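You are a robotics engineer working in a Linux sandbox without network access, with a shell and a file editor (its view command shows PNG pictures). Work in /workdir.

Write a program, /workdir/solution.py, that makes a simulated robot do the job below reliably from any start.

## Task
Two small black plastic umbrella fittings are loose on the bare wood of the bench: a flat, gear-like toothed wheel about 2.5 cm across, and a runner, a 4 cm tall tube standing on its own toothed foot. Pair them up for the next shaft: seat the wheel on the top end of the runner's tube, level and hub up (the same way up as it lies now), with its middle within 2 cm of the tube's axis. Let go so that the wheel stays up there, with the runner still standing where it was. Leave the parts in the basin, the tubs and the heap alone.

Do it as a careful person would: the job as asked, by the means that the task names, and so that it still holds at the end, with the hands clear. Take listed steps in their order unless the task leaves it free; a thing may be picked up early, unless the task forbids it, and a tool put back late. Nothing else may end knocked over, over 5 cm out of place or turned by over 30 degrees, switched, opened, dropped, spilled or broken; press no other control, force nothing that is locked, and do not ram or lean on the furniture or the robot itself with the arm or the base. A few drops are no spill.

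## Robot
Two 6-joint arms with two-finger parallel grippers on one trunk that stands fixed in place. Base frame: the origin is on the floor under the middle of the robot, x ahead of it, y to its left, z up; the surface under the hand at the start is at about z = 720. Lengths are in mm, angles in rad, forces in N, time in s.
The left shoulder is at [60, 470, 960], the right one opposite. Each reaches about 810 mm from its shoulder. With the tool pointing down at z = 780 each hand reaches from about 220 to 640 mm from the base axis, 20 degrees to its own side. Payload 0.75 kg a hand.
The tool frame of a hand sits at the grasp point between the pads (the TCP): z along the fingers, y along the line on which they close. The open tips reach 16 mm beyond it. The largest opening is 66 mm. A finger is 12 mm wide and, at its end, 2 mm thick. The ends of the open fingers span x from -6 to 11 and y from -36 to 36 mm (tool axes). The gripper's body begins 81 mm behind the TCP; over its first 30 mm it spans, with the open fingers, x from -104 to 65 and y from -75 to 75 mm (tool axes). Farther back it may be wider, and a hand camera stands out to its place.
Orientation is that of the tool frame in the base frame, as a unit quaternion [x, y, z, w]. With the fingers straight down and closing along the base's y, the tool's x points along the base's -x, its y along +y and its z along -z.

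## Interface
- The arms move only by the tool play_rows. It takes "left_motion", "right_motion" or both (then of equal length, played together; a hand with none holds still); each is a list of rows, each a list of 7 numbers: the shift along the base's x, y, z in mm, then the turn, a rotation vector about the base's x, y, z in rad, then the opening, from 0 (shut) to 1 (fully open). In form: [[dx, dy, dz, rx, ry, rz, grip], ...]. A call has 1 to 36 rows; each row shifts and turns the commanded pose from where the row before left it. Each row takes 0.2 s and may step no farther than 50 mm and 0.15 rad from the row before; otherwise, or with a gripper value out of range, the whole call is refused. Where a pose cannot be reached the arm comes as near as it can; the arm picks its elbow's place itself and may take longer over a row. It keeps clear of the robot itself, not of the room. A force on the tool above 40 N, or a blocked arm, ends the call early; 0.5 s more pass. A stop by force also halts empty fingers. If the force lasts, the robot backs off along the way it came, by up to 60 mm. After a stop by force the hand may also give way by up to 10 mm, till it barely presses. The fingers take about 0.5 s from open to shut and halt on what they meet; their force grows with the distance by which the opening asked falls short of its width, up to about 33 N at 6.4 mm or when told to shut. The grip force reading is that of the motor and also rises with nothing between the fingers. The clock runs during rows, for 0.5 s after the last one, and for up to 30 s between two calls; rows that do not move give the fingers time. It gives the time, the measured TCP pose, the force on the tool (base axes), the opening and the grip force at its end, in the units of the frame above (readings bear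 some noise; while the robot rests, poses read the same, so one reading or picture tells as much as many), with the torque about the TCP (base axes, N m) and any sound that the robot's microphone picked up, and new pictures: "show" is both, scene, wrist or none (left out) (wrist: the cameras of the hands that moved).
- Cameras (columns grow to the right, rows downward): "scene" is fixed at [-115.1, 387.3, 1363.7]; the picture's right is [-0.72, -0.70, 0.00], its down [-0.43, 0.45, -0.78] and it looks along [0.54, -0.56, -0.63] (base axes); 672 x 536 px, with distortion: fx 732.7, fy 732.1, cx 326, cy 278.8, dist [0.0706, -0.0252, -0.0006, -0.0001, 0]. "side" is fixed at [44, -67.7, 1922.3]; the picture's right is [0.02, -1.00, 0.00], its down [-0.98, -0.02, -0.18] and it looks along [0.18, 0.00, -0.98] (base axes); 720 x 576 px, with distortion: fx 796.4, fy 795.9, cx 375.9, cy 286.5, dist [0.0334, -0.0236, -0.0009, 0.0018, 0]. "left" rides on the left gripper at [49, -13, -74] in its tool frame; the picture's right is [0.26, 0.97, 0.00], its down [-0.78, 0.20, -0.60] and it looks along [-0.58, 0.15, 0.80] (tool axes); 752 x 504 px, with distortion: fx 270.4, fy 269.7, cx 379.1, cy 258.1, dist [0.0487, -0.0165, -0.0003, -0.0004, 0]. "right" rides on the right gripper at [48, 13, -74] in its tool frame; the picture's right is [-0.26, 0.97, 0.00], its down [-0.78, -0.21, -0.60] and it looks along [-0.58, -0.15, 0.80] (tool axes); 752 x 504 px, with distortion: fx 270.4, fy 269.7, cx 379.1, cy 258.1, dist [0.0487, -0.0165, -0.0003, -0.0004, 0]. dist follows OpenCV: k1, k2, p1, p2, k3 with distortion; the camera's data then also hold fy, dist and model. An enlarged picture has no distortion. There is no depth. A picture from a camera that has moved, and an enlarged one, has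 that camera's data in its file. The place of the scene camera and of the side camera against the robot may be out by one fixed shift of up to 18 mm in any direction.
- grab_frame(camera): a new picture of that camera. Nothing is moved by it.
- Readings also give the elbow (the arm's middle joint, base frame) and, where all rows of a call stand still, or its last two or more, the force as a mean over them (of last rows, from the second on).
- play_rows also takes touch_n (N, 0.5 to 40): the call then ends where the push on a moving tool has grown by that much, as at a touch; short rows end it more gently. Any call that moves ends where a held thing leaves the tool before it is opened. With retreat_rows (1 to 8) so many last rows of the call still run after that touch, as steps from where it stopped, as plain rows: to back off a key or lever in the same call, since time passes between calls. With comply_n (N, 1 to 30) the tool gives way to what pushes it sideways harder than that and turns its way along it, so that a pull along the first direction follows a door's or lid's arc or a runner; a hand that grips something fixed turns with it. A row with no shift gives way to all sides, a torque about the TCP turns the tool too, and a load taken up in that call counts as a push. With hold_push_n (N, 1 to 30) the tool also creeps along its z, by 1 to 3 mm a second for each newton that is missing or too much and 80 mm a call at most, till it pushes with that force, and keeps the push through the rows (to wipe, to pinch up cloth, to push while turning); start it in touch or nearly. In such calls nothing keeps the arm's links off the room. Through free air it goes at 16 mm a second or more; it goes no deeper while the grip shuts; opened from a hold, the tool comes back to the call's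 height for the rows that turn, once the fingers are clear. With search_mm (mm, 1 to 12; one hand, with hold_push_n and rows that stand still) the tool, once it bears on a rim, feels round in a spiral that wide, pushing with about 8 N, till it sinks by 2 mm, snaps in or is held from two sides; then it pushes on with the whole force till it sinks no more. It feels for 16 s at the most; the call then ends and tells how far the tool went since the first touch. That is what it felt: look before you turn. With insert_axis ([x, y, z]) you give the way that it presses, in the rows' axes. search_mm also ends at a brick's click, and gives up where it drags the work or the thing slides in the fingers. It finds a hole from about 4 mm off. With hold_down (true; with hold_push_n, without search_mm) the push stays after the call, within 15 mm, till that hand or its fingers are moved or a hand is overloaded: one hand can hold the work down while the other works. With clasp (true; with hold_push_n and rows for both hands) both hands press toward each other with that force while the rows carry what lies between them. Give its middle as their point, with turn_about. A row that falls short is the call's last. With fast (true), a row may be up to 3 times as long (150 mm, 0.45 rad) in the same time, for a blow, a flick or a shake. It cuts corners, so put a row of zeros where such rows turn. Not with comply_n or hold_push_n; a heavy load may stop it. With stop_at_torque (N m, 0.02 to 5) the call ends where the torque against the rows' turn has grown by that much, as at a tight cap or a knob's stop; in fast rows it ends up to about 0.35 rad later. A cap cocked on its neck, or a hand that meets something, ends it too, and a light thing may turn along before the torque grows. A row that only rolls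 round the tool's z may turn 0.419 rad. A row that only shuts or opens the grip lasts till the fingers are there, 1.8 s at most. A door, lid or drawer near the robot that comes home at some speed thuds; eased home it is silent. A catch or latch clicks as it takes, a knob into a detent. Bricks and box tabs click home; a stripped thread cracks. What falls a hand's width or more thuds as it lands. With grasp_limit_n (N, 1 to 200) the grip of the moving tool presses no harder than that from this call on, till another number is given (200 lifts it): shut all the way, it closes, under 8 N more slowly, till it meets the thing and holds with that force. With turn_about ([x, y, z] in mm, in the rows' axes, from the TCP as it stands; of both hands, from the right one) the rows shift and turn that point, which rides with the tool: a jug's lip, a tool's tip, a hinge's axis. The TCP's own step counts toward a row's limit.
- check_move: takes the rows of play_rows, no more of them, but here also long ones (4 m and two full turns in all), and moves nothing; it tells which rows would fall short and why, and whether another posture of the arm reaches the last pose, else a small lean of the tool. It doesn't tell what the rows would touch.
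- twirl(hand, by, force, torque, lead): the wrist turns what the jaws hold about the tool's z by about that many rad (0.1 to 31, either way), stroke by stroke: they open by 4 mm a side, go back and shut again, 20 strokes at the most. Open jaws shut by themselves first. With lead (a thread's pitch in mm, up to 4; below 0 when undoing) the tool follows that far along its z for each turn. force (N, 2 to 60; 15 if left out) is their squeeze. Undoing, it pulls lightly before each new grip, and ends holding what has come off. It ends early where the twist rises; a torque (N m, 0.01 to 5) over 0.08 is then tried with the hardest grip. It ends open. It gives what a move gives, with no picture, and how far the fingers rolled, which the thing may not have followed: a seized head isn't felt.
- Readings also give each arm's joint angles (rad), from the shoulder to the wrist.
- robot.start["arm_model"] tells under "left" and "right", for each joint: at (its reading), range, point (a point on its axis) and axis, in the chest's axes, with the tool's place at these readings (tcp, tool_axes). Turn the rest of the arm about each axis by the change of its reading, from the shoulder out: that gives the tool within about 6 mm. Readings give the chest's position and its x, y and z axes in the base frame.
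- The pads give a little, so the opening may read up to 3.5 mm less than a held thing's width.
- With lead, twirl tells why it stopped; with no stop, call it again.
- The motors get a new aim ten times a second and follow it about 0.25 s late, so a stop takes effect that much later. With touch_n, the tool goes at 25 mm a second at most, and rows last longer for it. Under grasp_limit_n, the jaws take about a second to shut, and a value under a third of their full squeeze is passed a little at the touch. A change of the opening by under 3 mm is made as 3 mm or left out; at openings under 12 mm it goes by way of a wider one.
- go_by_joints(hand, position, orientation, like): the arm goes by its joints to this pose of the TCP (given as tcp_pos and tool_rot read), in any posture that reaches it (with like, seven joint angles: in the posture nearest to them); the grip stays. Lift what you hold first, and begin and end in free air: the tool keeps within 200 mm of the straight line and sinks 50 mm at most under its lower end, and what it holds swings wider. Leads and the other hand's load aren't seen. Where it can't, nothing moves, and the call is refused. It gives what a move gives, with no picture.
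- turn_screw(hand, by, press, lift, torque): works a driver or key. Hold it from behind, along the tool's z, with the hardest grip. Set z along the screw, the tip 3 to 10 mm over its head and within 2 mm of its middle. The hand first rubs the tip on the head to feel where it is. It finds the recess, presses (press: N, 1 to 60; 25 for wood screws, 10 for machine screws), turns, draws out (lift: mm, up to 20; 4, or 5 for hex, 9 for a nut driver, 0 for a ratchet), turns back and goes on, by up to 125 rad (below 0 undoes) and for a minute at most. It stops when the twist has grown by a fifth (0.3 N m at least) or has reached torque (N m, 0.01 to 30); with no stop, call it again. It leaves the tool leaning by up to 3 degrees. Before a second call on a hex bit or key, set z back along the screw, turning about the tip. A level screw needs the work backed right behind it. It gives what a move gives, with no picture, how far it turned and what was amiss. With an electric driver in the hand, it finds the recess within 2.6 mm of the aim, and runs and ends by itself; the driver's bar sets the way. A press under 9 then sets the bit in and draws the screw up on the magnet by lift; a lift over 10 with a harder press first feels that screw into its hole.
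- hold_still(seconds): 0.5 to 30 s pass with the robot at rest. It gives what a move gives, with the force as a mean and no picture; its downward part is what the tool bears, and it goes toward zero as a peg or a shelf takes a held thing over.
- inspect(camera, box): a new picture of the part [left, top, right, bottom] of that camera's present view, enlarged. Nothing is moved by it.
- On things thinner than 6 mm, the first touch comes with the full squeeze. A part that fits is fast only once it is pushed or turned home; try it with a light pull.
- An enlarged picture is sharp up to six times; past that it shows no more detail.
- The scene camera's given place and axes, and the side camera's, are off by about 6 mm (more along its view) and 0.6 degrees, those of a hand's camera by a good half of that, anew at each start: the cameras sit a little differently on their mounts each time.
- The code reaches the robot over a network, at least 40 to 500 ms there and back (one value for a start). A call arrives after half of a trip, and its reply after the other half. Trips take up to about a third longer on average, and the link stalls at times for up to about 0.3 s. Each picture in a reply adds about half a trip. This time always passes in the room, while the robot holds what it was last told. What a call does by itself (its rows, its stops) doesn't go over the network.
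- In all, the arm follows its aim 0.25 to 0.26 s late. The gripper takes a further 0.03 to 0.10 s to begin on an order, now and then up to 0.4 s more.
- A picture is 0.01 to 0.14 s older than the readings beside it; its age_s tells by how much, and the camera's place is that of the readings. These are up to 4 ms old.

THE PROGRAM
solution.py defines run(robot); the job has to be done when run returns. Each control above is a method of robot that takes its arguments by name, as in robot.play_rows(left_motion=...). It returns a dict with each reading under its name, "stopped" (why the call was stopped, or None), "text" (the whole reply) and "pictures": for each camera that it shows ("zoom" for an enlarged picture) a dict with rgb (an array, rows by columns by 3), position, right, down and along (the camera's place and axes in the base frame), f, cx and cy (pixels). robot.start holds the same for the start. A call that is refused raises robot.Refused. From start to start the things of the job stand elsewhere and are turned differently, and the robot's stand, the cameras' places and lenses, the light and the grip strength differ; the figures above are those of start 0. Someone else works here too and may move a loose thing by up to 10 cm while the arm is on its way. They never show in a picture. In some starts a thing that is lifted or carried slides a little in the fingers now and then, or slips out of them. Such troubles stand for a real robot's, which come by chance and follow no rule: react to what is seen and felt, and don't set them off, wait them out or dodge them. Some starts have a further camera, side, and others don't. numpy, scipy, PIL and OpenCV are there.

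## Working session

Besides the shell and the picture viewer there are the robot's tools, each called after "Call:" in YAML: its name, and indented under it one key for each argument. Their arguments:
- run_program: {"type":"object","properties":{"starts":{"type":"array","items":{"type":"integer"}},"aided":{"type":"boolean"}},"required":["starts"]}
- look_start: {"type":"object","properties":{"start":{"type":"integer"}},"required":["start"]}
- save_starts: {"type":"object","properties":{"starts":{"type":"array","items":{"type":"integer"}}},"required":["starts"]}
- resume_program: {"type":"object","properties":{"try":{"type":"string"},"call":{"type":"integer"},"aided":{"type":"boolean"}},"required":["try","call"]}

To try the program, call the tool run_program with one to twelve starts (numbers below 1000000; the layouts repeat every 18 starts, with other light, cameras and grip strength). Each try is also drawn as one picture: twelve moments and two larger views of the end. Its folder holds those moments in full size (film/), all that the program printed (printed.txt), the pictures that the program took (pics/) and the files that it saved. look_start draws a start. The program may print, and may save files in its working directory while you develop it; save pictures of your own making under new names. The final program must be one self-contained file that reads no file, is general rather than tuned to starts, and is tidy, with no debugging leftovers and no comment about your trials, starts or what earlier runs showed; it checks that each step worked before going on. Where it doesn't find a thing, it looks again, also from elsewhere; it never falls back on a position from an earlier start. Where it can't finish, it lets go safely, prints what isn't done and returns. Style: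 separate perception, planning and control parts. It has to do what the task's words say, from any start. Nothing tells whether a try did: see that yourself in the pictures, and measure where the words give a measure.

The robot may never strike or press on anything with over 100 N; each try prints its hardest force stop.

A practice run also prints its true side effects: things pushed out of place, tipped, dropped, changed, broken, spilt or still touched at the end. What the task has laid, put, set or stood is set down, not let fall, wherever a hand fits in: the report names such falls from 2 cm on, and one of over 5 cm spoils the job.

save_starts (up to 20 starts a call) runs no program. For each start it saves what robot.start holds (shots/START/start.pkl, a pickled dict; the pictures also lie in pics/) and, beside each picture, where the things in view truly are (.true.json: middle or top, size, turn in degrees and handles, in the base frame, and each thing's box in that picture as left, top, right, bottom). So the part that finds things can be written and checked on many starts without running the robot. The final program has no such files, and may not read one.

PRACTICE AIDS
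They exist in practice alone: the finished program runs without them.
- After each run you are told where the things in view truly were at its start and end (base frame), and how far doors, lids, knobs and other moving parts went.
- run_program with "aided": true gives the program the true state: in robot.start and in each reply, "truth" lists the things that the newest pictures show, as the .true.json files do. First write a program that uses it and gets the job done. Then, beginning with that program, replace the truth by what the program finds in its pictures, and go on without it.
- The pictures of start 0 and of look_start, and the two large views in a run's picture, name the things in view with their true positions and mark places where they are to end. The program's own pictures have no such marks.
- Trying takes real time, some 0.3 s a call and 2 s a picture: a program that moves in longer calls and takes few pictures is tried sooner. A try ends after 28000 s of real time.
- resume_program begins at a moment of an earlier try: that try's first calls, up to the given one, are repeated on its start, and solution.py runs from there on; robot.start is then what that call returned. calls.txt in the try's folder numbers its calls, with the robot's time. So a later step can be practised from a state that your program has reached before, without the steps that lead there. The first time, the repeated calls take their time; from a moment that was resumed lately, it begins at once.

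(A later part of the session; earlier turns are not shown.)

```bash
cd /workdir; ls; ls dev src runs; cat dev/build.sh; cat src/a_head.py src/b_perception.py
```

```text
dev
pics
runs
shots
solution.py
src
start0
dev:
a.png
an2.py
an_moves.py
b.png
build.sh
cal.py
final.py
fing.py
h_drift.py
hooks.py
lg.sh
m_left_0.png
m_left_1.png
m_left_2.png
m_right_0.png
m_right_1.png
m_right_2.png
m_scene_0.png
m_scene_1.png
m_scene_2.png
m_side_0.png
m_side_1.png
m_side_2.png
p1.py
p2.py
p3.py
p4.py
per.py
plat.py
plib.py
plibq.py
plot.py
runner.png
show.py
t_det.py
t_plan.py
t_zoom.py
wheel.png

runs:
002_start3
003_start6
004_start15
004_start6
005_start10
006_start12
007_start13
007_start4
007_start8
008_start8
009_start8
010_start0
010_start10
010_start2
010_start9
011_start2
011_start3
011_start9
012_start19
012_start22
012_start23
012_start25
012_start29
012_start30
012_start31
012_start33

src:
a_head.py
b2_cameras.py
b_perception.py
c_planning.py
d_control.py
#!/bin/sh
cd /workdir
cat src/a_head.py src/b_perception.py src/b2_cameras.py src/c_planning.py src/d_control.py > dev/final.py
if [ "$1" = final ]; then cp dev/final.py solution.py; else cat dev/final.py dev/hooks.py > solution.py; fi
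python3 -c "import ast;ast.parse(open('solution.py').read())" && wc -l solution.py
"""Seat the toothed wheel, level and hub up, on the top end of the runner's tube.

The fixed cameras tell roughly where the two fittings are. From there on the
working hand steers by its own camera: edge models of its fingers, the wheel
and the runner are fitted to enlarged pictures, which gives their relative
places however far the arm's own readings are out.

Lengths are in mm and angles in rad.
"""

import itertools
from dataclasses import dataclass

import cv2
import numpy as np
from scipy.spatial.transform import Rotation

BENCH_Z = 720.0
WORK_AREA = ((180.0, 720.0), (-440.0, 440.0))
SIDES = {"left": 1.0, "right": -1.0}
UP = np.array([0.0, 0.0, 1.0])


# ---------------------------------------------------------------------------
# Geometry
# ---------------------------------------------------------------------------

def unit(vectors):
    return vectors / (np.linalg.norm(vectors, axis=-1, keepdims=True) + 1e-12)


def turn(rotation_vector):
    return cv2.Rodrigues(np.asarray(rotation_vector, float))[0]


def turn_vector(rotation):
    return Rotation.from_matrix(rotation).as_rotvec()


def lean(axis):
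    """The angle between an axis and straight up."""
    return float(np.arccos(np.clip(axis[2], -1.0, 1.0)))


def righting(axis):
    """The smallest rotation that turns an axis straight up."""
    return turn(unit(np.cross(axis, UP)) * lean(axis))


def ring(radius, z, angles):
    return np.c_[radius * np.cos(angles), radius * np.sin(angles), np.full(len(angles), z)]


def full_circle(count):
    return np.linspace(0.0, 2 * np.pi, count, endpoint=False)


def line_samples(start, end, count):
    """Evenly spread points on a line, and the line's direction at each."""
    shares = (np.arange(count) + 0.5) / count
    return start + np.outer(shares, end - start), np.tile(unit(end - start), (count, 1))


def stacked(samples):
    return tuple(np.vstack(column) for column in zip(*samples))


class Pose:
    """A rigid placement."""

    def __init__(self, position, rotation=None):
        self.position = np.array(position, float)
        self.rotation = np.eye(3) if rotation is None else np.array(rotation, float)

    def __matmul__(self, other):
        return Pose(self.apply(other.position), self.rotation @ other.rotation)

    @property
    def axis(self):
        return self.rotation[:, 2]

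    def apply(self, points):
        return self.position + np.asarray(points) @ self.rotation.T

    def inverse(self):
        return Pose(-self.rotation.T @ self.position, self.rotation.T)

    def shifted(self, shift):
        return Pose(self.position + shift, self.rotation)

    def turned(self, rotation, pivot):
        """This pose, rotated about a point given in its own frame."""
        new = rotation @ self.rotation
        return Pose(self.apply(pivot) - new @ pivot, new)

    def step_to(self, other):
        """The shift and the rotation vector that lead to another pose."""
        return np.r_[other.position - self.position, turn_vector(other.rotation @ self.rotation.T)]

    def stepped(self, step):
        return Pose(self.position + step[:3], turn(step[3:]) @ self.rotation)

    def way_to(self, other, max_shift, max_turn, least_steps=1):
        """Poses along the straight way to another one, in steps within the limits."""
        step = self.step_to(other)
        shift, swing = np.linalg.norm(step.reshape(2, 3), axis=1)
        count = int(np.ceil(max(shift / max_shift, swing / max_turn, least_steps, 1)))
        return [self.stepped(step * k / count) for k in range(1, count + 1)]


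# ---------------------------------------------------------------------------
# Perception: cameras, models of the things, and fitting one to the other
# ---------------------------------------------------------------------------

GOOD_FIT, SURE_FIT = 0.33, 0.45
WIDE_SPREADS = (1.5, 0.8, 0.8, 0.5, 0.3, 0.2, 0.12)


class View:
    """A picture with the camera that took it."""

    def __init__(self, rgb, pose, focal, centre, radial=(0.0, 0.0)):
        self.rgb, self.pose = rgb, pose
        self.focal, self.centre, self.radial = np.array(focal, float), np.array(centre, float), radial
        self.size = np.array(rgb.shape[1::-1])
        self.hidden = np.zeros(rgb.shape[:2], np.uint8)
        self._gradients = {}

    @classmethod
    def of(cls, picture):
        axes = np.array([picture[name] for name in ("right", "down", "along")], float).T
        pose = Pose(picture["position"], Rotation.from_matrix(axes).as_matrix())
        focal = (picture["f"], picture.get("fy", picture["f"]))
        radial = (0.0, 0.0) if picture.get("dist") is None else tuple(picture["dist"][:2])
        return cls(picture["rgb"], pose, focal, (picture["cx"], picture["cy"]), radial)

    def reduced(self, factor):
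        resize = dict(dsize=None, fx=factor, fy=factor, interpolation=cv2.INTER_AREA)
        view = View(cv2.resize(self.rgb, **resize), self.pose, self.focal * factor,
                    (self.centre + 0.5) * factor - 0.5, self.radial)
        view.hidden = cv2.resize(self.hidden, **resize)
        return view

    def depth(self, points):
        return (np.asarray(points) - self.pose.position) @ self.pose.axis

    def scale(self, point):
        """Pixels per mm at a point."""
        return self.focal[0] / max(self.depth(point), 20.0)

    def _stretch(self, xy):
        r2 = np.minimum((xy ** 2).sum(-1, keepdims=True), 3.0)
        return 1 + self.radial[0] * r2 + self.radial[1] * r2 ** 2

    def project(self, points):
        local = (np.asarray(points) - self.pose.position) @ self.pose.rotation
        xy = local[..., :2] / np.maximum(local[..., 2:], 5.0)
        return self.centre + self.focal * xy * self._stretch(xy)

    def ray(self, pixel):
        xy = seen = (np.asarray(pixel, float) - self.centre) / self.focal
        for _ in range(6):
            xy = seen / self._stretch(xy)
        return unit(self.pose.rotation @ np.append(xy, 1.0))

    def slide_to_level(self, point, z):
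        """The point at height z that looks the same from here as the given one."""
        ray = point - self.pose.position
        return self.pose.position + ray * (z - self.pose.position[2]) / min(ray[2], -1.0)

    def sample(self, image, pixels):
        """An image's values at a 2-D array of pixels; zero outside it."""
        pixels = pixels.astype(np.float32)
        return cv2.remap(image, pixels[..., 0], pixels[..., 1], cv2.INTER_LINEAR)

    def shows(self, points):
        """Which points are inside the picture and not behind something known."""
        pixels = self.project(points)
        inside = np.all((pixels > 2) & (pixels < self.size - 3), axis=-1)
        column, row = np.moveaxis(np.clip(pixels, 0, self.size - 1).astype(int), -1, 0)
        return inside & (self.hidden[row, column] == 0)

    def silhouette(self, solids):
        """How much of each pixel the convex solids (given by their corners) cover."""
        mask = np.zeros(self.rgb.shape[:2], np.uint8)
        for corners in solids:
            hull = cv2.convexHull(np.round(self.project(corners) * 16).astype(np.int32))
            cv2.fillConvexPoly(mask, hull, 255, cv2.LINE_AA, 4)
        return mask

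    def hide(self, solids):
        """Mark what the solids cover, with a small margin, as not to be looked at."""
        size = 2 * int(np.ceil(0.6 * self.scale(solids[0][0]))) + 1
        self.hidden |= cv2.dilate(self.silhouette(solids), np.ones((size, size), np.uint8))

    def woodness(self):
        """High on the bright, warm wood and low on black plastic, even where that gleams."""
        red, blue = self.rgb[..., 0].astype(np.float32), self.rgb[..., 2].astype(np.float32)
        return np.maximum(red - blue, 0.0) + 0.25 * red

    def edge_strength(self, pixels, normals, offsets, blur):
        """The contrast across each normal, at the given offsets along it."""
        if blur not in self._gradients:
            tone = np.log(cv2.GaussianBlur(self.rgb[..., ::2].astype(np.float32), (0, 0), blur) + 20.0)
            slopes = [cv2.Sobel(tone, cv2.CV_32F, 1, 0), cv2.Sobel(tone, cv2.CV_32F, 0, 1)]
            self._gradients[blur] = np.dstack(slopes) * blur / 8
        slope = self.sample(self._gradients[blur], pixels[:, None] + normals[:, None] * offsets[:, None])
        nx, ny = normals[:, None, :1], normals[:, None, 1:]
        across = np.linalg.norm(slope[..., :2] * nx + slope[..., 2:] * ny, axis=-1)
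        along = np.linalg.norm(slope[..., :2] * ny - slope[..., 2:] * nx, axis=-1)
        return np.maximum(across - along - 0.005, 0.0)


class Fitting:
    """A bored body of revolution with eight grooved teeth; its origin is under its middle.

    body and tooth are profiles of (radius, height), from the bottom up.
    """

    PITCH = np.pi / 4
    SIGHT_STEPS = np.r_[0.4:6.0:0.4, 6.0:46.0:1.0]

    def __init__(self, name, bore, slot, body, tooth):
        self.name, self.bore, self.slot = name, bore, slot
        self.body, self.tooth = np.array(body, float), np.array(tooth, float)
        self.height, self.radius = self.body[-1, 1], self.tooth[:, 0].max()
        self.middle = UP * self.height / 2
        angles = full_circle(56)
        rims = [(ring(r, z, angles), ring(1.0, 0.0, angles + np.pi / 2))
                for r, z in (*self.body, (bore, 0.0), (bore, self.height))]
        points, directions = self._tooth_edges()
        spins = [turn(UP * angle) for angle in full_circle(8)]
        self._fixed_edges = stacked(rims + [(points @ spin.T, directions @ spin.T) for spin in spins])

    def _tooth_edges(self):
        samples = []
        for r, z in self.tooth[1:]:
            flank = np.arcsin(self.slot / 2 / r)
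            angles = flank + (self.PITCH - 2 * flank) * np.linspace(0.08, 0.92, 7)
            samples.append((ring(r, z, angles), ring(1.0, 0.0, angles + np.pi / 2)))
        for y in (-self.slot / 2, self.slot / 2):
            corners = np.array([(np.sqrt(r * r - y * y), y, z) for r, z in self.tooth])
            for k in range(len(corners) - 1):
                samples.append(line_samples(corners[k], corners[k + 1], 5 if k in (0, len(corners) - 2) else 2))
        return stacked(samples)

    def _contour_edges(self, eye):
        """The lines along which the round body turns away from the eye."""
        samples = []
        for (r0, z0), (r1, z1) in zip(self.body, self.body[1:]):
            cosine = (r0 + (r1 - r0) / (z1 - z0) * (eye[2] - z0)) / (np.hypot(eye[0], eye[1]) + 1e-6)
            if abs(cosine) < 1:
                angles = np.arctan2(eye[1], eye[0]) + np.array([-1, 1]) * np.arccos(cosine)
                for start, end in zip(ring(r0, z0, angles), ring(r1, z1, angles)):
                    samples.append(line_samples(start, end, int(np.ceil(1.2 * (z1 - z0)))))
        return samples

    def _contains(self, points, margin=0.15):
        x, y, z = np.moveaxis(points, -1, 0)
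        r = np.hypot(x, y)
        off_slot = r * np.abs(np.sin((np.arctan2(y, x) + self.PITCH / 2) % self.PITCH - self.PITCH / 2))
        body = np.interp(z, self.body[:, 1], self.body[:, 0])
        tooth = np.minimum(*(np.interp(z + dz, self.tooth[:, 1], self.tooth[:, 0], left=0, right=0)
                             for dz in (-margin, margin)))
        reach = np.where(off_slot > self.slot / 2 + margin, np.maximum(body, tooth), body)
        return (z > margin) & (z < self.height - margin) & (r > self.bore + margin) & (r < reach - margin)

    def edges(self, eye):
        """Points on the edges that can be seen from the eye, and the edges' directions."""
        points, directions = stacked([self._fixed_edges] + self._contour_edges(eye))
        sight_lines = points[:, None] + unit(eye - points)[:, None] * self.SIGHT_STEPS[:, None]
        seen = ~self._contains(sight_lines).any(axis=1)
        return points[seen], directions[seen]

    def solids(self, pose):
        angles = full_circle(20)
        pieces = [*zip(self.body, self.body[1:]), ((0.96 * self.radius, self.tooth[0, 1]),
                                                   (0.96 * self.radius, self.tooth[-2, 1]))]
        return [pose.apply(np.vstack([ring(*lower, angles), ring(*upper, angles)])) for lower, upper in pieces]


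WHEEL = Fitting(
    "wheel", bore=4.58, slot=3.08,
    body=[(7.09, 0.0), (7.09, 12.9)],
    tooth=[(7.09, 0.65), (11.9, 0.66), (11.9, 2.42), (7.5, 2.43),
           (7.5, 4.65), (11.9, 4.66), (11.9, 7.86), (7.09, 8.3)])
RUNNER = Fitting(
    "runner", bore=4.53, slot=3.04,
    body=[(7.02, 0.0), (7.02, 27.36), (5.53, 30.92), (5.53, 39.35), (7.02, 41.63), (6.68, 43.45)],
    tooth=[(7.02, 0.76), (11.28, 0.77), (11.28, 3.61), (7.3, 3.62),
           (7.3, 5.86), (11.28, 5.87), (11.28, 8.86), (7.02, 9.28)])


class Fingers:
    """The two wedge-shaped fingers at some opening, in the tool's frame."""

    middle = np.array([3.1, 0.0, 16.0])
    HALF_TIP = 4.8

    def __init__(self, opening):
        self.opening = opening

    def section(self, side, back):
        """A finger's corners this far behind its end: inner rear, inner front, outer front, outer rear."""
        rear = self.middle[0] - self.HALF_TIP - 0.385 * back
        front = self.middle[0] + self.HALF_TIP + 0.194 * back
        inner = side * (self.opening / 2 + 0.111 * back)
        outer = side * (self.opening / 2 + min(1.73 + 0.463 * back, 30.0))
        z = self.middle[2] - back
        return np.array([(rear, inner, z), (front, inner, z), (front, outer, z), (rear, outer, z)])

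    def edges(self, eye):
        samples = []
        for side in (-1, 1):
            end, base = self.section(side, 0.0), self.section(side, 18.0)
            samples += [line_samples(a, b, 30) for a, b in ((end[0], end[1]), (end[0], base[0]), (end[2], base[2]))]
        return stacked(samples)

    def solids(self, pose):
        return [pose.apply(np.vstack([self.section(side, 0.0), self.section(side, 55.0)])) for side in (-1, 1)]


@dataclass
class Fit:
    """A model's pose in a view, and how well its edges lie on the picture's (0 to 1)."""
    pose: Pose
    quality: float


def best_fit(fits):
    return max(fits, key=lambda fit: fit.quality)


def placed_edges(view, model, pose):
    points, directions = model.edges(pose.inverse().apply(view.pose.position))
    shown = view.shows(pose.apply(points))
    return points[shown], directions[shown]


def match_edges(view, points, directions, spread):
    """Look for the picture's edge beside each model point, within about spread mm.

    Gives the points' pixels, the normals there, how many mm along the normal
    the edge lies, and a weight from 0 to 1.
    """
    scale = view.scale(points.mean(axis=0))
    pixels = view.project(points)
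    tangents = (view.project(points + 0.2 * directions) - pixels) / (0.2 * scale)
    normals = unit(tangents[:, ::-1] * (1, -1))
    width = max(spread * scale, 1.2)
    offsets = np.linspace(-2.5, 2.5, 21) * width
    strength = view.edge_strength(pixels, normals, offsets, 1.2 if width < 5 else 2.4)
    votes = strength ** 2 * np.exp(-0.5 * (offsets / width) ** 2)
    shifts = votes @ offsets / (votes.sum(axis=1) + 1e-9)
    peak = np.sqrt(votes.max(axis=1))
    length = np.minimum(np.linalg.norm(tangents, axis=1), 1.0)
    return pixels, normals, shifts / scale, length * peak / (peak + 0.04) / (1 + (shifts / width) ** 2)


def edge_support(view, edges, pose, spread):
    points, directions = edges
    return match_edges(view, pose.apply(points), directions @ pose.rotation.T, spread)[3].mean()


def fit_edges(view, model, guess, lean_doubt, spreads=(0.8, 0.5, 0.3, 0.2, 0.12)):
    """Move a model until its edges lie on the picture's; its axis is held to the guess within lean_doubt."""
    pose = guess
    for spread in spreads:
        points, directions = placed_edges(view, model, pose)
        if len(points) < 60:
            return Fit(guess, 0.0)
        for _ in range(5):
            placed, middle = pose.apply(points), pose.apply(model.middle)
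            pixels, normals, shifts, weights = match_edges(view, placed, directions @ pose.rotation.T, spread)
            by_shift = np.stack([((view.project(placed + 0.05 * e) - pixels) * normals).sum(axis=1)
                                 for e in np.eye(3)], axis=1) / (0.05 * view.scale(middle))
            jacobian = np.c_[by_shift, np.cross(placed - middle, by_shift)]
            weighted = jacobian * weights[:, None] / (4 * spread) ** 2
            normal = weighted.T @ jacobian + np.diag([1e-3] * 3 + [1.0] * 3)
            pull = weighted.T @ shifts
            normal[3:, 3:] += (np.eye(3) - np.outer(pose.axis, pose.axis)) / lean_doubt ** 2
            pull[3:] += np.cross(pose.axis, guess.axis) / lean_doubt ** 2
            step = 1.4 * np.linalg.solve(normal, pull)
            pose = pose.turned(turn(step[3:]), model.middle).shifted(step[:3])
    return Fit(pose, float(weights.mean()))


def best_spin(view, fitting, pose):
    """The pose, turned about its own axis so that the teeth match the picture."""
    def support(option):
        edges = placed_edges(view, fitting, option)
        return edge_support(view, edges, option, 0.4) if len(edges[0]) else 0.0

    spins = np.linspace(0.0, fitting.PITCH, 9, endpoint=False)
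    return max((pose @ Pose((0, 0, 0), turn(UP * spin)) for spin in spins), key=support)


def best_shifts(view, model, pose, reach, count):
    """The few poses, shifted across the line of sight by up to reach, that edges support best."""
    edges = placed_edges(view, model, pose)
    if not len(edges[0]):
        return [pose]
    across, steps = view.pose.rotation[:, :2], np.arange(-reach, reach + 0.1, 1.5)
    options = [pose.shifted(across @ (a, b)) for a in steps for b in steps]
    return sorted(options, key=lambda option: -edge_support(view, edges, option, 0.8))[:count]


def match_outline(view, fitting, guess, reach, depth_factors):
    """Slide a fitting's dark outline over the wood around a guess; the quality is the correlation."""
    middle = guess.apply(fitting.middle)
    small = view.reduced(min(1.0, 2.0 / view.scale(middle)))
    wood, valid = small.woodness(), (small.hidden == 0).astype(np.float32)
    best = Fit(guess, 0.0)
    for factor in depth_factors:
        centre = small.pose.position + (middle - small.pose.position) * factor
        pixel, scale = small.project(centre), small.scale(centre)
        side = 2 * int(45 * scale)
        stencil = View(np.zeros((side, side, 3), np.uint8), small.pose, small.focal,
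                       small.centre + side // 2 - pixel, small.radial)
        outline = stencil.silhouette(fitting.solids(guess.shifted(centre - middle)))
        size = 2 * int(np.ceil(4 * scale)) + 1
        window = cv2.dilate(outline, cv2.getStructuringElement(cv2.MORPH_ELLIPSE, (size, size))) > 0
        window, bright = window.astype(np.float32), 1 - outline.astype(np.float32) / 255
        span = int(reach * scale)
        grid = np.arange(side + 2 * span) - span - side // 2
        patch = pixel + np.stack(np.meshgrid(grid, grid), axis=-1)
        tone, seen = small.sample(wood, patch), small.sample(valid, patch)

        def mean(image, template):
            return cv2.matchTemplate(image * seen, template * window, cv2.TM_CCORR) / area

        area = cv2.matchTemplate(seen, window, cv2.TM_CCORR) + 1e-3
        m_tone, m_bright = mean(tone, 1.0), mean(1.0, bright)
        variance = (mean(tone ** 2, 1.0) - m_tone ** 2 + 25.0) * (mean(1.0, bright ** 2) - m_bright ** 2 + 0.005)
        score = (mean(tone, bright) - m_tone * m_bright) / np.sqrt(np.maximum(variance, 1e-3))
        score *= np.minimum(area / (0.6 * window.sum()), 1.0)
        _, quality, _, corner = cv2.minMaxLoc(score)
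        if quality > best.quality:
            ray = small.ray(pixel + np.array(corner) - span)
            found = small.pose.position + ray * small.depth(centre) / (ray @ small.pose.axis)
            best = Fit(guess.shifted(found - middle), quality)
    return best


def find_fitting(view, fitting, guess, reach, lean_doubt):
    """Fit a fitting that lies on the wood within reach of a guess, at any spin."""
    rough = match_outline(view, fitting, guess, reach, (0.8, 0.87, 0.93, 1.0, 1.07, 1.15, 1.25))
    if rough.quality < 0.4:
        return Fit(guess, 0.0)
    rough = match_outline(view, fitting, rough.pose, 4.0, (0.95, 0.975, 1.0, 1.025, 1.05))
    return fit_edges(view, fitting, best_spin(view, fitting, rough.pose), lean_doubt)


def identify(view, fitting, guess, reach, lean_doubt):
    """Like find_fitting, but gives None unless the fit is good and better than the other fitting's."""
    fit = find_fitting(view, fitting, guess, reach, lean_doubt)
    if fit.quality < GOOD_FIT:
        return None
    other = RUNNER if fitting is WHEEL else WHEEL
    rival = fit_edges(view, other, fit.pose, lean_doubt, WIDE_SPREADS)
    return fit if fit.quality > rival.quality else None


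def track_fitting(view, fitting, guess):
    """Fit a fitting that may have slid or tipped a little from a guess, on any background."""
    fit = fit_edges(view, fitting, guess, 0.1)
    if fit.quality < SURE_FIT:
        starts = [best_spin(view, fitting, pose) for pose in best_shifts(view, fitting, guess, 9.0, 6)]
        fit = best_fit([fit] + [fit_edges(view, fitting, start, 0.3, WIDE_SPREADS) for start in starts])
    return fit


def is_seated(view, runner, lean_doubt):
    """Whether the wheel rests level and hub up on the runner, which stands near the given pose."""
    runner = find_fitting(view, RUNNER, runner, 15.0, lean_doubt)
    if runner.quality < GOOD_FIT:
        return False
    top = runner.pose @ Pose(UP * RUNNER.height)
    wheel = track_fitting(view, WHEEL, best_spin(view, WHEEL, top))
    offset = top.inverse() @ wheel.pose
    along_sight = unit(top.inverse().apply(view.pose.position))
    across_sight = offset.position - along_sight * (offset.position @ along_sight)
    return wheel.quality > GOOD_FIT and np.linalg.norm(across_sight) < 6.0 and lean(offset.axis) < 0.15


class BenchMap:
    """A view of the bench, laid flat: 1 on bare wood, less on anything else."""

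    CELL = 2.0

    def __init__(self, view, z):
        xs, ys = (np.arange(low - 40, high + 40, self.CELL) for low, high in WORK_AREA)
        self.points = np.stack(np.meshgrid(xs, ys, [z], indexing="ij"), axis=-1)[:, :, 0]
        self.seen = view.shows(self.points)
        wood = view.sample(view.woodness(), view.project(self.points))
        self.wood = wood / (np.percentile(wood[self.seen], 80) + 1.0) if self.seen.any() else wood

    def _mean(self, image, inner, outer):
        grid = np.arange(-np.ceil(outer / self.CELL), np.ceil(outer / self.CELL) + 1) * self.CELL
        radius = np.hypot(*np.meshgrid(grid, grid))
        kernel = ((radius >= inner) & (radius <= outer)).astype(np.float32)
        return cv2.filter2D(image.astype(np.float32), -1, kernel / kernel.sum(), borderType=cv2.BORDER_CONSTANT)

    def dark_spots(self, count):
        """Places where something black of the fittings' size lies with bare wood around it."""
        around = self._mean(self.wood * self.seen, 16, 28) / np.maximum(self._mean(self.seen, 16, 28), 0.5)
        contrast = np.where(self.seen, np.minimum(around, 1.0) - self._mean(self.wood, 0, 9), 0.0).astype(np.float32)
        peaks = (contrast == cv2.dilate(contrast, np.ones((11, 11), np.uint8))) & (contrast > 0.2) & (around > 0.4)
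        return self.points[peaks][np.argsort(-contrast[peaks])[:count]]

    def bare_places(self, radius):
        """Places with nothing but wood within the radius."""
        return self.points[self._mean((self.wood > 0.5) & self.seen, 0, radius) > 0.998]


def likely_places(view, fitting, depth_factors):
    """Places on the bench where the view seems to show this fitting, the likeliest first."""
    fits = []
    for spot in BenchMap(view, BENCH_Z + 5).dark_spots(14):
        fit = match_outline(view, fitting, Pose((spot[0], spot[1], BENCH_Z)), 12.0, depth_factors)
        if fit.quality > 0.55:
            fits.append(fit)
    places = []
    for fit in sorted(fits, key=lambda fit: -fit.quality):
        place = view.slide_to_level(fit.pose.position, BENCH_Z)
        if all(np.linalg.norm(place - other) > 10 for other in places):
            places.append(place)
    return places


def clutter_around(view, fitting, pose):
    """Offsets from a fitting to the spots of the bench close by that aren't bare wood."""
    offsets = np.vstack([ring(radius, 0.0, full_circle(72)) for radius in np.arange(15.0, 31.0, 1.5)])
    pixels = view.project(pose.position + offsets)[None]
    wood = view.sample(cv2.blur(view.woodness(), (3, 3)), pixels)[0]
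    own = view.sample(cv2.dilate(view.silhouette(fitting.solids(pose)), np.ones((9, 9), np.uint8)), pixels)[0]
    free = view.shows(pose.position + offsets) & (own == 0)
    return offsets[free & (wood < 0.45 * np.percentile(wood, 70))] + UP * 2.0
```

```bash
cd /workdir; cat src/b2_cameras.py src/c_planning.py
```

```text
class Camera:
    """A fixed camera."""

    DEPTH_FACTORS = (1.0,)
    LEAN_DOUBT = 0.01

    def __init__(self, robot, name):
        self.robot, self.name = robot, name
        self.whole = View.of(robot.start["pictures"][name])

    def _view(self, picture):
        return View.of(picture)

    def _place(self, view, fit):
        return view.slide_to_level(fit.pose.position, BENCH_Z)

    def frame(self):
        return self._view(self.robot.grab_frame(camera=self.name)["pictures"][self.name])

    def close_up(self, solids, margin):
        """An enlarged view of the solids and a margin around them."""
        corners, size = np.vstack(solids), self.whole.size
        pixels = self.whole.project(corners)
        low, high = pixels.min(axis=0), pixels.max(axis=0)
        wanted = high - low + 2.4 * margin * self.whole.scale(corners.mean(axis=0))
        extent = np.floor(size * np.clip((wanted / size).max(), 0.17, 0.99))
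        corner = np.clip(np.round((low + high - extent) / 2), 0, size - extent - 1)
        box = [int(value) for value in (*corner, *(corner + extent))]
        return self._view(self.robot.inspect(camera=self.name, box=box)["pictures"]["zoom"])

    def spot(self, fitting):
        """Search the whole picture; gives the fitting's place and the clutter around it, or None."""
        for place in likely_places(self.frame(), fitting, self.DEPTH_FACTORS)[:4]:
            view = self.close_up(fitting.solids(Pose(place)), 22.0)
            fit = identify(view, fitting, Pose(place), 15.0, self.LEAN_DOUBT)
            if fit is not None:
                return self._place(view, fit), clutter_around(view, fitting, fit.pose)
        return None

    def sees_wheel_seated(self, runner):
        solids = RUNNER.solids(runner) + WHEEL.solids(runner.shifted(UP * RUNNER.height))
        return is_seated(self.close_up(solids, 12.0), runner, self.LEAN_DOUBT)


class HandCamera(Camera):
    """A camera on a hand. It also tells how the hand truly leans, against things that stand upright."""

    DEPTH_FACTORS = (0.8, 0.9, 1.0, 1.12, 1.25)
    LEAN_DOUBT = 0.06

    def __init__(self, robot, arm):
        super().__init__(robot, arm.side)
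        self.arm = arm
        self.mount = arm.reading.inverse() @ self.whole.pose
        self.correction = np.eye(3)
        self.calibrated = False
        self.grip = None

    @property
    def tool(self):
        """The tool's pose, as well as it is known."""
        return Pose(self.arm.reading.position, self.correction @ self.arm.reading.rotation)

    def _view(self, picture):
        view = View.of(picture)
        view.pose = self.tool @ self.mount
        return view

    def _place(self, view, fit):
        return self._level_by(fit.pose).position

    def _level_by(self, upright):
        """Correct the hand's lean so that something seen to lean stands upright; gives its new pose."""
        local = self.tool.inverse() @ upright
        self.correction = righting(upright.axis) @ self.correction
        return self.tool @ local

    def _masked(self, view):
        view.hide(Fingers(self.arm.width).solids(self.tool))
        if self.grip is not None:
            view.hide(WHEEL.solids(self.tool @ self.grip))
        return view

    def _aimed(self, solids, margin):
        self.whole.pose = self.tool @ self.mount
        return super().close_up(solids, margin)

    def frame(self):
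        return self._masked(super().frame())

    def close_up(self, solids, margin):
        return self._masked(self._aimed(solids, margin))

    def calibrate(self):
        """Find where the camera truly sits against the empty fingers."""
        fingers = Fingers(self.arm.width)
        tips = [self.tool.apply(fingers.section(side, back)) for side in (-1, 1) for back in (0.0, 18.0)]
        view = self._aimed(tips, 8.0)
        fit = best_fit(fit_edges(view, fingers, guess, 0.01, WIDE_SPREADS)
                       for guess in best_shifts(view, fingers, self.tool, 9.0, 4))
        if fit.quality > GOOD_FIT:
            self.mount, self.calibrated = fit.pose.inverse() @ view.pose, True

    def sight(self, fitting, guess):
        """The pose of a fitting that stands on the bench near a guess, or None."""
        view = self.close_up(fitting.solids(guess), 10.0)
        fit = fit_edges(view, fitting, guess, self.LEAN_DOUBT, WIDE_SPREADS)
        if fit.quality < SURE_FIT:
            tracked = fit if fit.quality > GOOD_FIT else None
            fit = identify(view, fitting, guess, 10.0, self.LEAN_DOUBT) or tracked
        if fit is None:
            fit = identify(self.close_up(fitting.solids(guess), 40.0), fitting, guess, 40.0, self.LEAN_DOUBT)
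        return None if fit is None else self._level_by(fit.pose)

    def sight_held(self):
        """Follow the wheel in the fingers; tells whether it is still there."""
        guess = self.tool @ self.grip
        view = self._aimed(WHEEL.solids(guess), 10.0)
        view.hide(Fingers(self.arm.width).solids(self.tool))
        fit = track_fitting(view, WHEEL, self.tool @ self.grip)
        if fit.quality > GOOD_FIT:
            self.grip = self.tool.inverse() @ fit.pose
        return fit.quality > GOOD_FIT


# ---------------------------------------------------------------------------
# Planning: which hand, how it leans, and the ways between
# ---------------------------------------------------------------------------

APPROACH_OPENING = 36.0
TIP_CLEARANCE = 1.2
HOVER_HEIGHT = 70.0
SEAT_HOVER_HEIGHT = 25.0
PLATFORM_FRONT, PLATFORM_TOP = 175.0, 850.0
TILTS = np.radians([6, 12, 18, 24, 30, 36, 42])
SWIVELS = np.radians(np.arange(-135, 136, 15))
RELAY_COST = 9.0


@dataclass
class Bench:
    """Where the fittings stand, and the spots near the wheel (as offsets) that aren't bare."""
    wheel: np.ndarray = None
    runner: np.ndarray = None
    clutter: np.ndarray = None


@dataclass
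class Stance:
    """A pose of one hand's tool, and how awkward it is."""
    side: str
    tool: Pose
    cost: float


class Linkage:
    """The joints of one arm."""

    JOINTS = [0, 1, 3, 4, 5, 6]

    def __init__(self, start, side):
        model = start["arm_model"][side]
        chest = Pose(start["chest position"], np.transpose(start["chest axes"]))
        self.side = side
        self.angles = np.array(model["at"])[self.JOINTS]
        self.points = chest.apply(model["point"])[self.JOINTS]
        self.axes = unit(np.array(model["axis"])[self.JOINTS] @ chest.rotation.T)
        self.tcp = chest.apply(model["tcp"])
        self.shoulder, elbow, wrist = self.points[[1, 2, 4]]
        self.lengths = np.linalg.norm([elbow - self.shoulder, wrist - elbow, self.tcp - wrist], axis=1)

    def jacobian(self, readings):
        """The tool's shift and turn for each radian of each joint."""
        moved, points, axes = Pose((0, 0, 0)), [], []
        for point, axis, angle in zip(self.points, self.axes, np.array(readings)[self.JOINTS] - self.angles):
            points.append(moved.apply(point))
            axes.append(moved.rotation @ axis)
            moved = moved @ Pose((0, 0, 0)).turned(turn(axis * angle), point)
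        return np.c_[np.cross(axes, moved.apply(self.tcp) - points), axes].T

    def bearing(self, point):
        return np.arctan2(point[1] - self.shoulder[1], point[0] - self.shoulder[0])

    def swivel(self, tool):
        """How far the tool's heading is turned from the arm's own direction."""
        heading = np.arctan2(-tool.rotation[0, 1], tool.rotation[1, 1])
        return (heading - self.bearing(tool.position) + np.pi) % (2 * np.pi) - np.pi

    def strain(self, tool):
        """The cost of a stretched or folded arm and of a straight or twisted wrist."""
        upper, fore, hand = self.lengths
        wrist = tool.position - hand * tool.axis
        span = np.linalg.norm(wrist - self.shoulder)
        if not 180 < span < 0.96 * (upper + fore):
            return np.inf
        slope, bearing = np.arcsin((wrist - self.shoulder)[2] / span), self.bearing(wrist)
        rise = slope + np.arccos((upper ** 2 + span ** 2 - fore ** 2) / (2 * upper * span))
        elbow = self.shoulder + ring(upper * np.cos(rise), upper * np.sin(rise), [bearing])[0]
        bend = np.arccos(unit(wrist - elbow) @ tool.axis)
        return (shortfall(rise, 0.5, 0.19, 0.12) + shortfall(bend, 0.65, 0.3, 0.15)
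                + shortfall(-bend, -1.8, -2.05, 0.15) + (self.swivel(tool) / 1.4) ** 2)


def shortfall(value, wanted, least, scale):
    """A cost that begins where a value falls below what is wanted, and is endless below the least."""
    return np.inf if value < least else (max(wanted - value, 0.0) / scale) ** 2


def tool_rotation(heading, tilt):
    """Fingers down, then tipped forward along the heading so that the camera comes underneath."""
    return turn(UP * heading) @ turn((0, np.pi - tilt, 0))


def nominal_grip(tilt):
    """The wheel's pose in the tool's frame when the fingertips have its rim from just over the bench."""
    rotation = tool_rotation(0.0, tilt).T
    inset = 2.5
    height = TIP_CLEARANCE + Fingers.HALF_TIP * np.sin(tilt) + inset * np.cos(tilt)
    return Pose(Fingers.middle - UP * inset - height * rotation[:, 2], rotation)


def hand_boxes():
    """Boxes in the tool's frame that hold the hand and its camera's line of sight."""
    fingers = Fingers(APPROACH_OPENING)
    solids = [np.vstack([fingers.section(side, back), fingers.section(side, back + 6)])
              for side in (-1, 1) for back in range(0, 66, 6)]
    solids += [(centre - 6, centre + 6) for centre in np.linspace((10, 0, 3), (45, 0, -65), 8)]
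    solids += [((-35, -75, -111), (40, 75, -81)), ((-35, -55, -81), (40, 55, -50)), ((33, -30, -100), (68, 30, -62)),
               ((-104, -35, -160), (-35, 35, -81)), ((-45, -45, -200), (45, 45, -111))]
    return np.array([(np.min(solid, axis=0), np.max(solid, axis=0)) for solid in solids], float)


HAND_BOXES = hand_boxes()
HAND_CORNERS = np.array([corner for box in HAND_BOXES[-5:] for corner in itertools.product(*box.T)])


def hand_distances(tool, points):
    local = tool.inverse().apply(points)[:, None]
    outside = np.maximum(np.maximum(HAND_BOXES[:, 0] - local, local - HAND_BOXES[:, 1]), 0.0)
    return np.linalg.norm(outside, axis=-1).min(axis=1)


def runner_clearance(tool, runner):
    heights, radii = (5.0, 14.0, 22.0, 30.0, 38.0), (11.5, 7.5, 7.5, 7.5, 8.0)
    return (hand_distances(tool, runner + np.outer(heights, UP)) - radii).min()


def platform_clearance(tool):
    """The room between the hand and the platform that the arms stand on."""
    x, _, z = tool.apply(HAND_CORNERS).T
    return np.hypot(np.maximum(x - PLATFORM_FRONT, 0.0), np.maximum(z - PLATFORM_TOP, 0.0)).min()


def backed_off(tool, height):
    """A pose on the way in: straight above at first, and farther up also drawn back, to see well."""
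    return tool.shifted(UP * height - tool.axis * (1, 1, 0) * max(height - SEAT_HOVER_HEIGHT, 0.0))


def stance_cost(linkage, tool, hover, runner=None, clutter=()):
    """The cost of coming down to a pose from a height, past the runner and any points of clutter."""
    cost = max(linkage.strain(tool), linkage.strain(backed_off(tool, hover)))
    if cost == np.inf:
        return cost
    way = [backed_off(tool, height) for height in np.linspace(0.0, hover, 4)]
    cost += shortfall(min(map(platform_clearance, way)), 35.0, 6.0, 10.0)
    if runner is not None:
        cost += shortfall(min(runner_clearance(pose, runner) for pose in way), 28.0, 2.0, 8.0)
    if len(clutter):
        cost += shortfall(hand_distances(tool, clutter).min(), 8.0, 0.0, 2.0)
    return cost


def stances(linkage, grip, place, hover, runner=None, clutter=()):
    """The workable ways for a hand with this grip to have the wheel level at a place."""
    level = Pose(place) @ grip.inverse()
    tools = [Pose(place, turn(UP * (swivel - linkage.swivel(level)))) @ grip.inverse() for swivel in SWIVELS]
    options = [Stance(linkage.side, tool, stance_cost(linkage, tool, hover, runner, clutter)) for tool in tools]
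    return [stance for stance in options if stance.cost < np.inf]


def seating_stances(linkage, grip, runner):
    return stances(linkage, grip, runner + UP * RUNNER.height, SEAT_HOVER_HEIGHT)


def least_cost(options, at_most):
    return min([stance.cost for stance in options] + [at_most])


def tilt_cost(tilt):
    """The camera sees best under the held wheel with the hand tipped a little."""
    return ((tilt - 0.33) / 0.22) ** 2


def cheapest(priced):
    return min(priced, key=lambda pair: pair[0])[1] if priced else None


def plan_way(linkage, start, goal):
    """Poses that lead from one hovering pose to another, high enough to clear the platform."""
    def heading(pose):
        return linkage.bearing(pose.position) + linkage.swivel(pose)

    swing = heading(goal) - heading(start)
    unswung = Pose(goal.position, turn(-UP * swing) @ goal.rotation)
    straight = [start] + start.way_to(unswung, 25.0, 0.06, abs(swing) / 0.09)
    straight = [Pose(pose.position, turn(UP * swing * share) @ pose.rotation)
                for pose, share in zip(straight, np.linspace(0.0, 1.0, len(straight)))]
    room = min(platform_clearance(start), platform_clearance(goal), 25.0) - 2.0
    for floor in min(start.position[2], goal.position[2]) + np.arange(0.0, 120.0, 20.0):
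        way = [pose.shifted(UP * max(floor - pose.position[2], 0.0)) for pose in straight]
        if min(map(platform_clearance, way)) >= room:
            break
    return way + [goal]


def way_cost(linkage, start, goal):
    way = plan_way(linkage, start, goal)
    return 0.02 * len(way) + 0.5 * min(max(map(linkage.strain, way)), 12.0)


def plan_grasp(linkages, bench):
    """The best stance to take the wheel in, counting what it costs to seat it with that grip."""
    priced = []
    for linkage, tilt in itertools.product(linkages, TILTS):
        grip = nominal_grip(tilt)
        onward = tilt_cost(tilt) + least_cost(seating_stances(linkage, grip, bench.runner), RELAY_COST)
        priced += [(stance.cost + onward, stance) for stance in
                   stances(linkage, grip, bench.wheel, HOVER_HEIGHT, bench.runner, bench.wheel + bench.clutter)]
    return cheapest(priced)


def plan_seating(linkage, grip, runner, start):
    """The best stance to seat the held wheel in, coming from a start pose."""
    return cheapest([(stance.cost + way_cost(linkage, start, backed_off(stance.tool, SEAT_HOVER_HEIGHT)), stance)
                     for stance in seating_stances(linkage, grip, runner)])


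def plan_relay(linkage, grip, linkages, runner, places, start):
    """The best stance to lay the held wheel on one of the places, from where some hand can seat it."""
    seater, seating_grip = cheapest([
        (tilt_cost(tilt) + least_cost(seating_stances(other, nominal_grip(tilt), runner), 100.0),
         (other, nominal_grip(tilt))) for other, tilt in itertools.product(linkages, TILTS)])
    priced = []
    for place in places:
        onward = least_cost(stances(seater, seating_grip, place, HOVER_HEIGHT, runner), 100.0)
        priced += [(stance.cost + onward, stance) for stance in stances(linkage, grip, place, HOVER_HEIGHT, runner)]
    return cheapest([(cost + way_cost(linkage, start, backed_off(stance.tool, HOVER_HEIGHT)), stance)
                     for cost, stance in sorted(priced, key=lambda pair: pair[0])[:20]])
```

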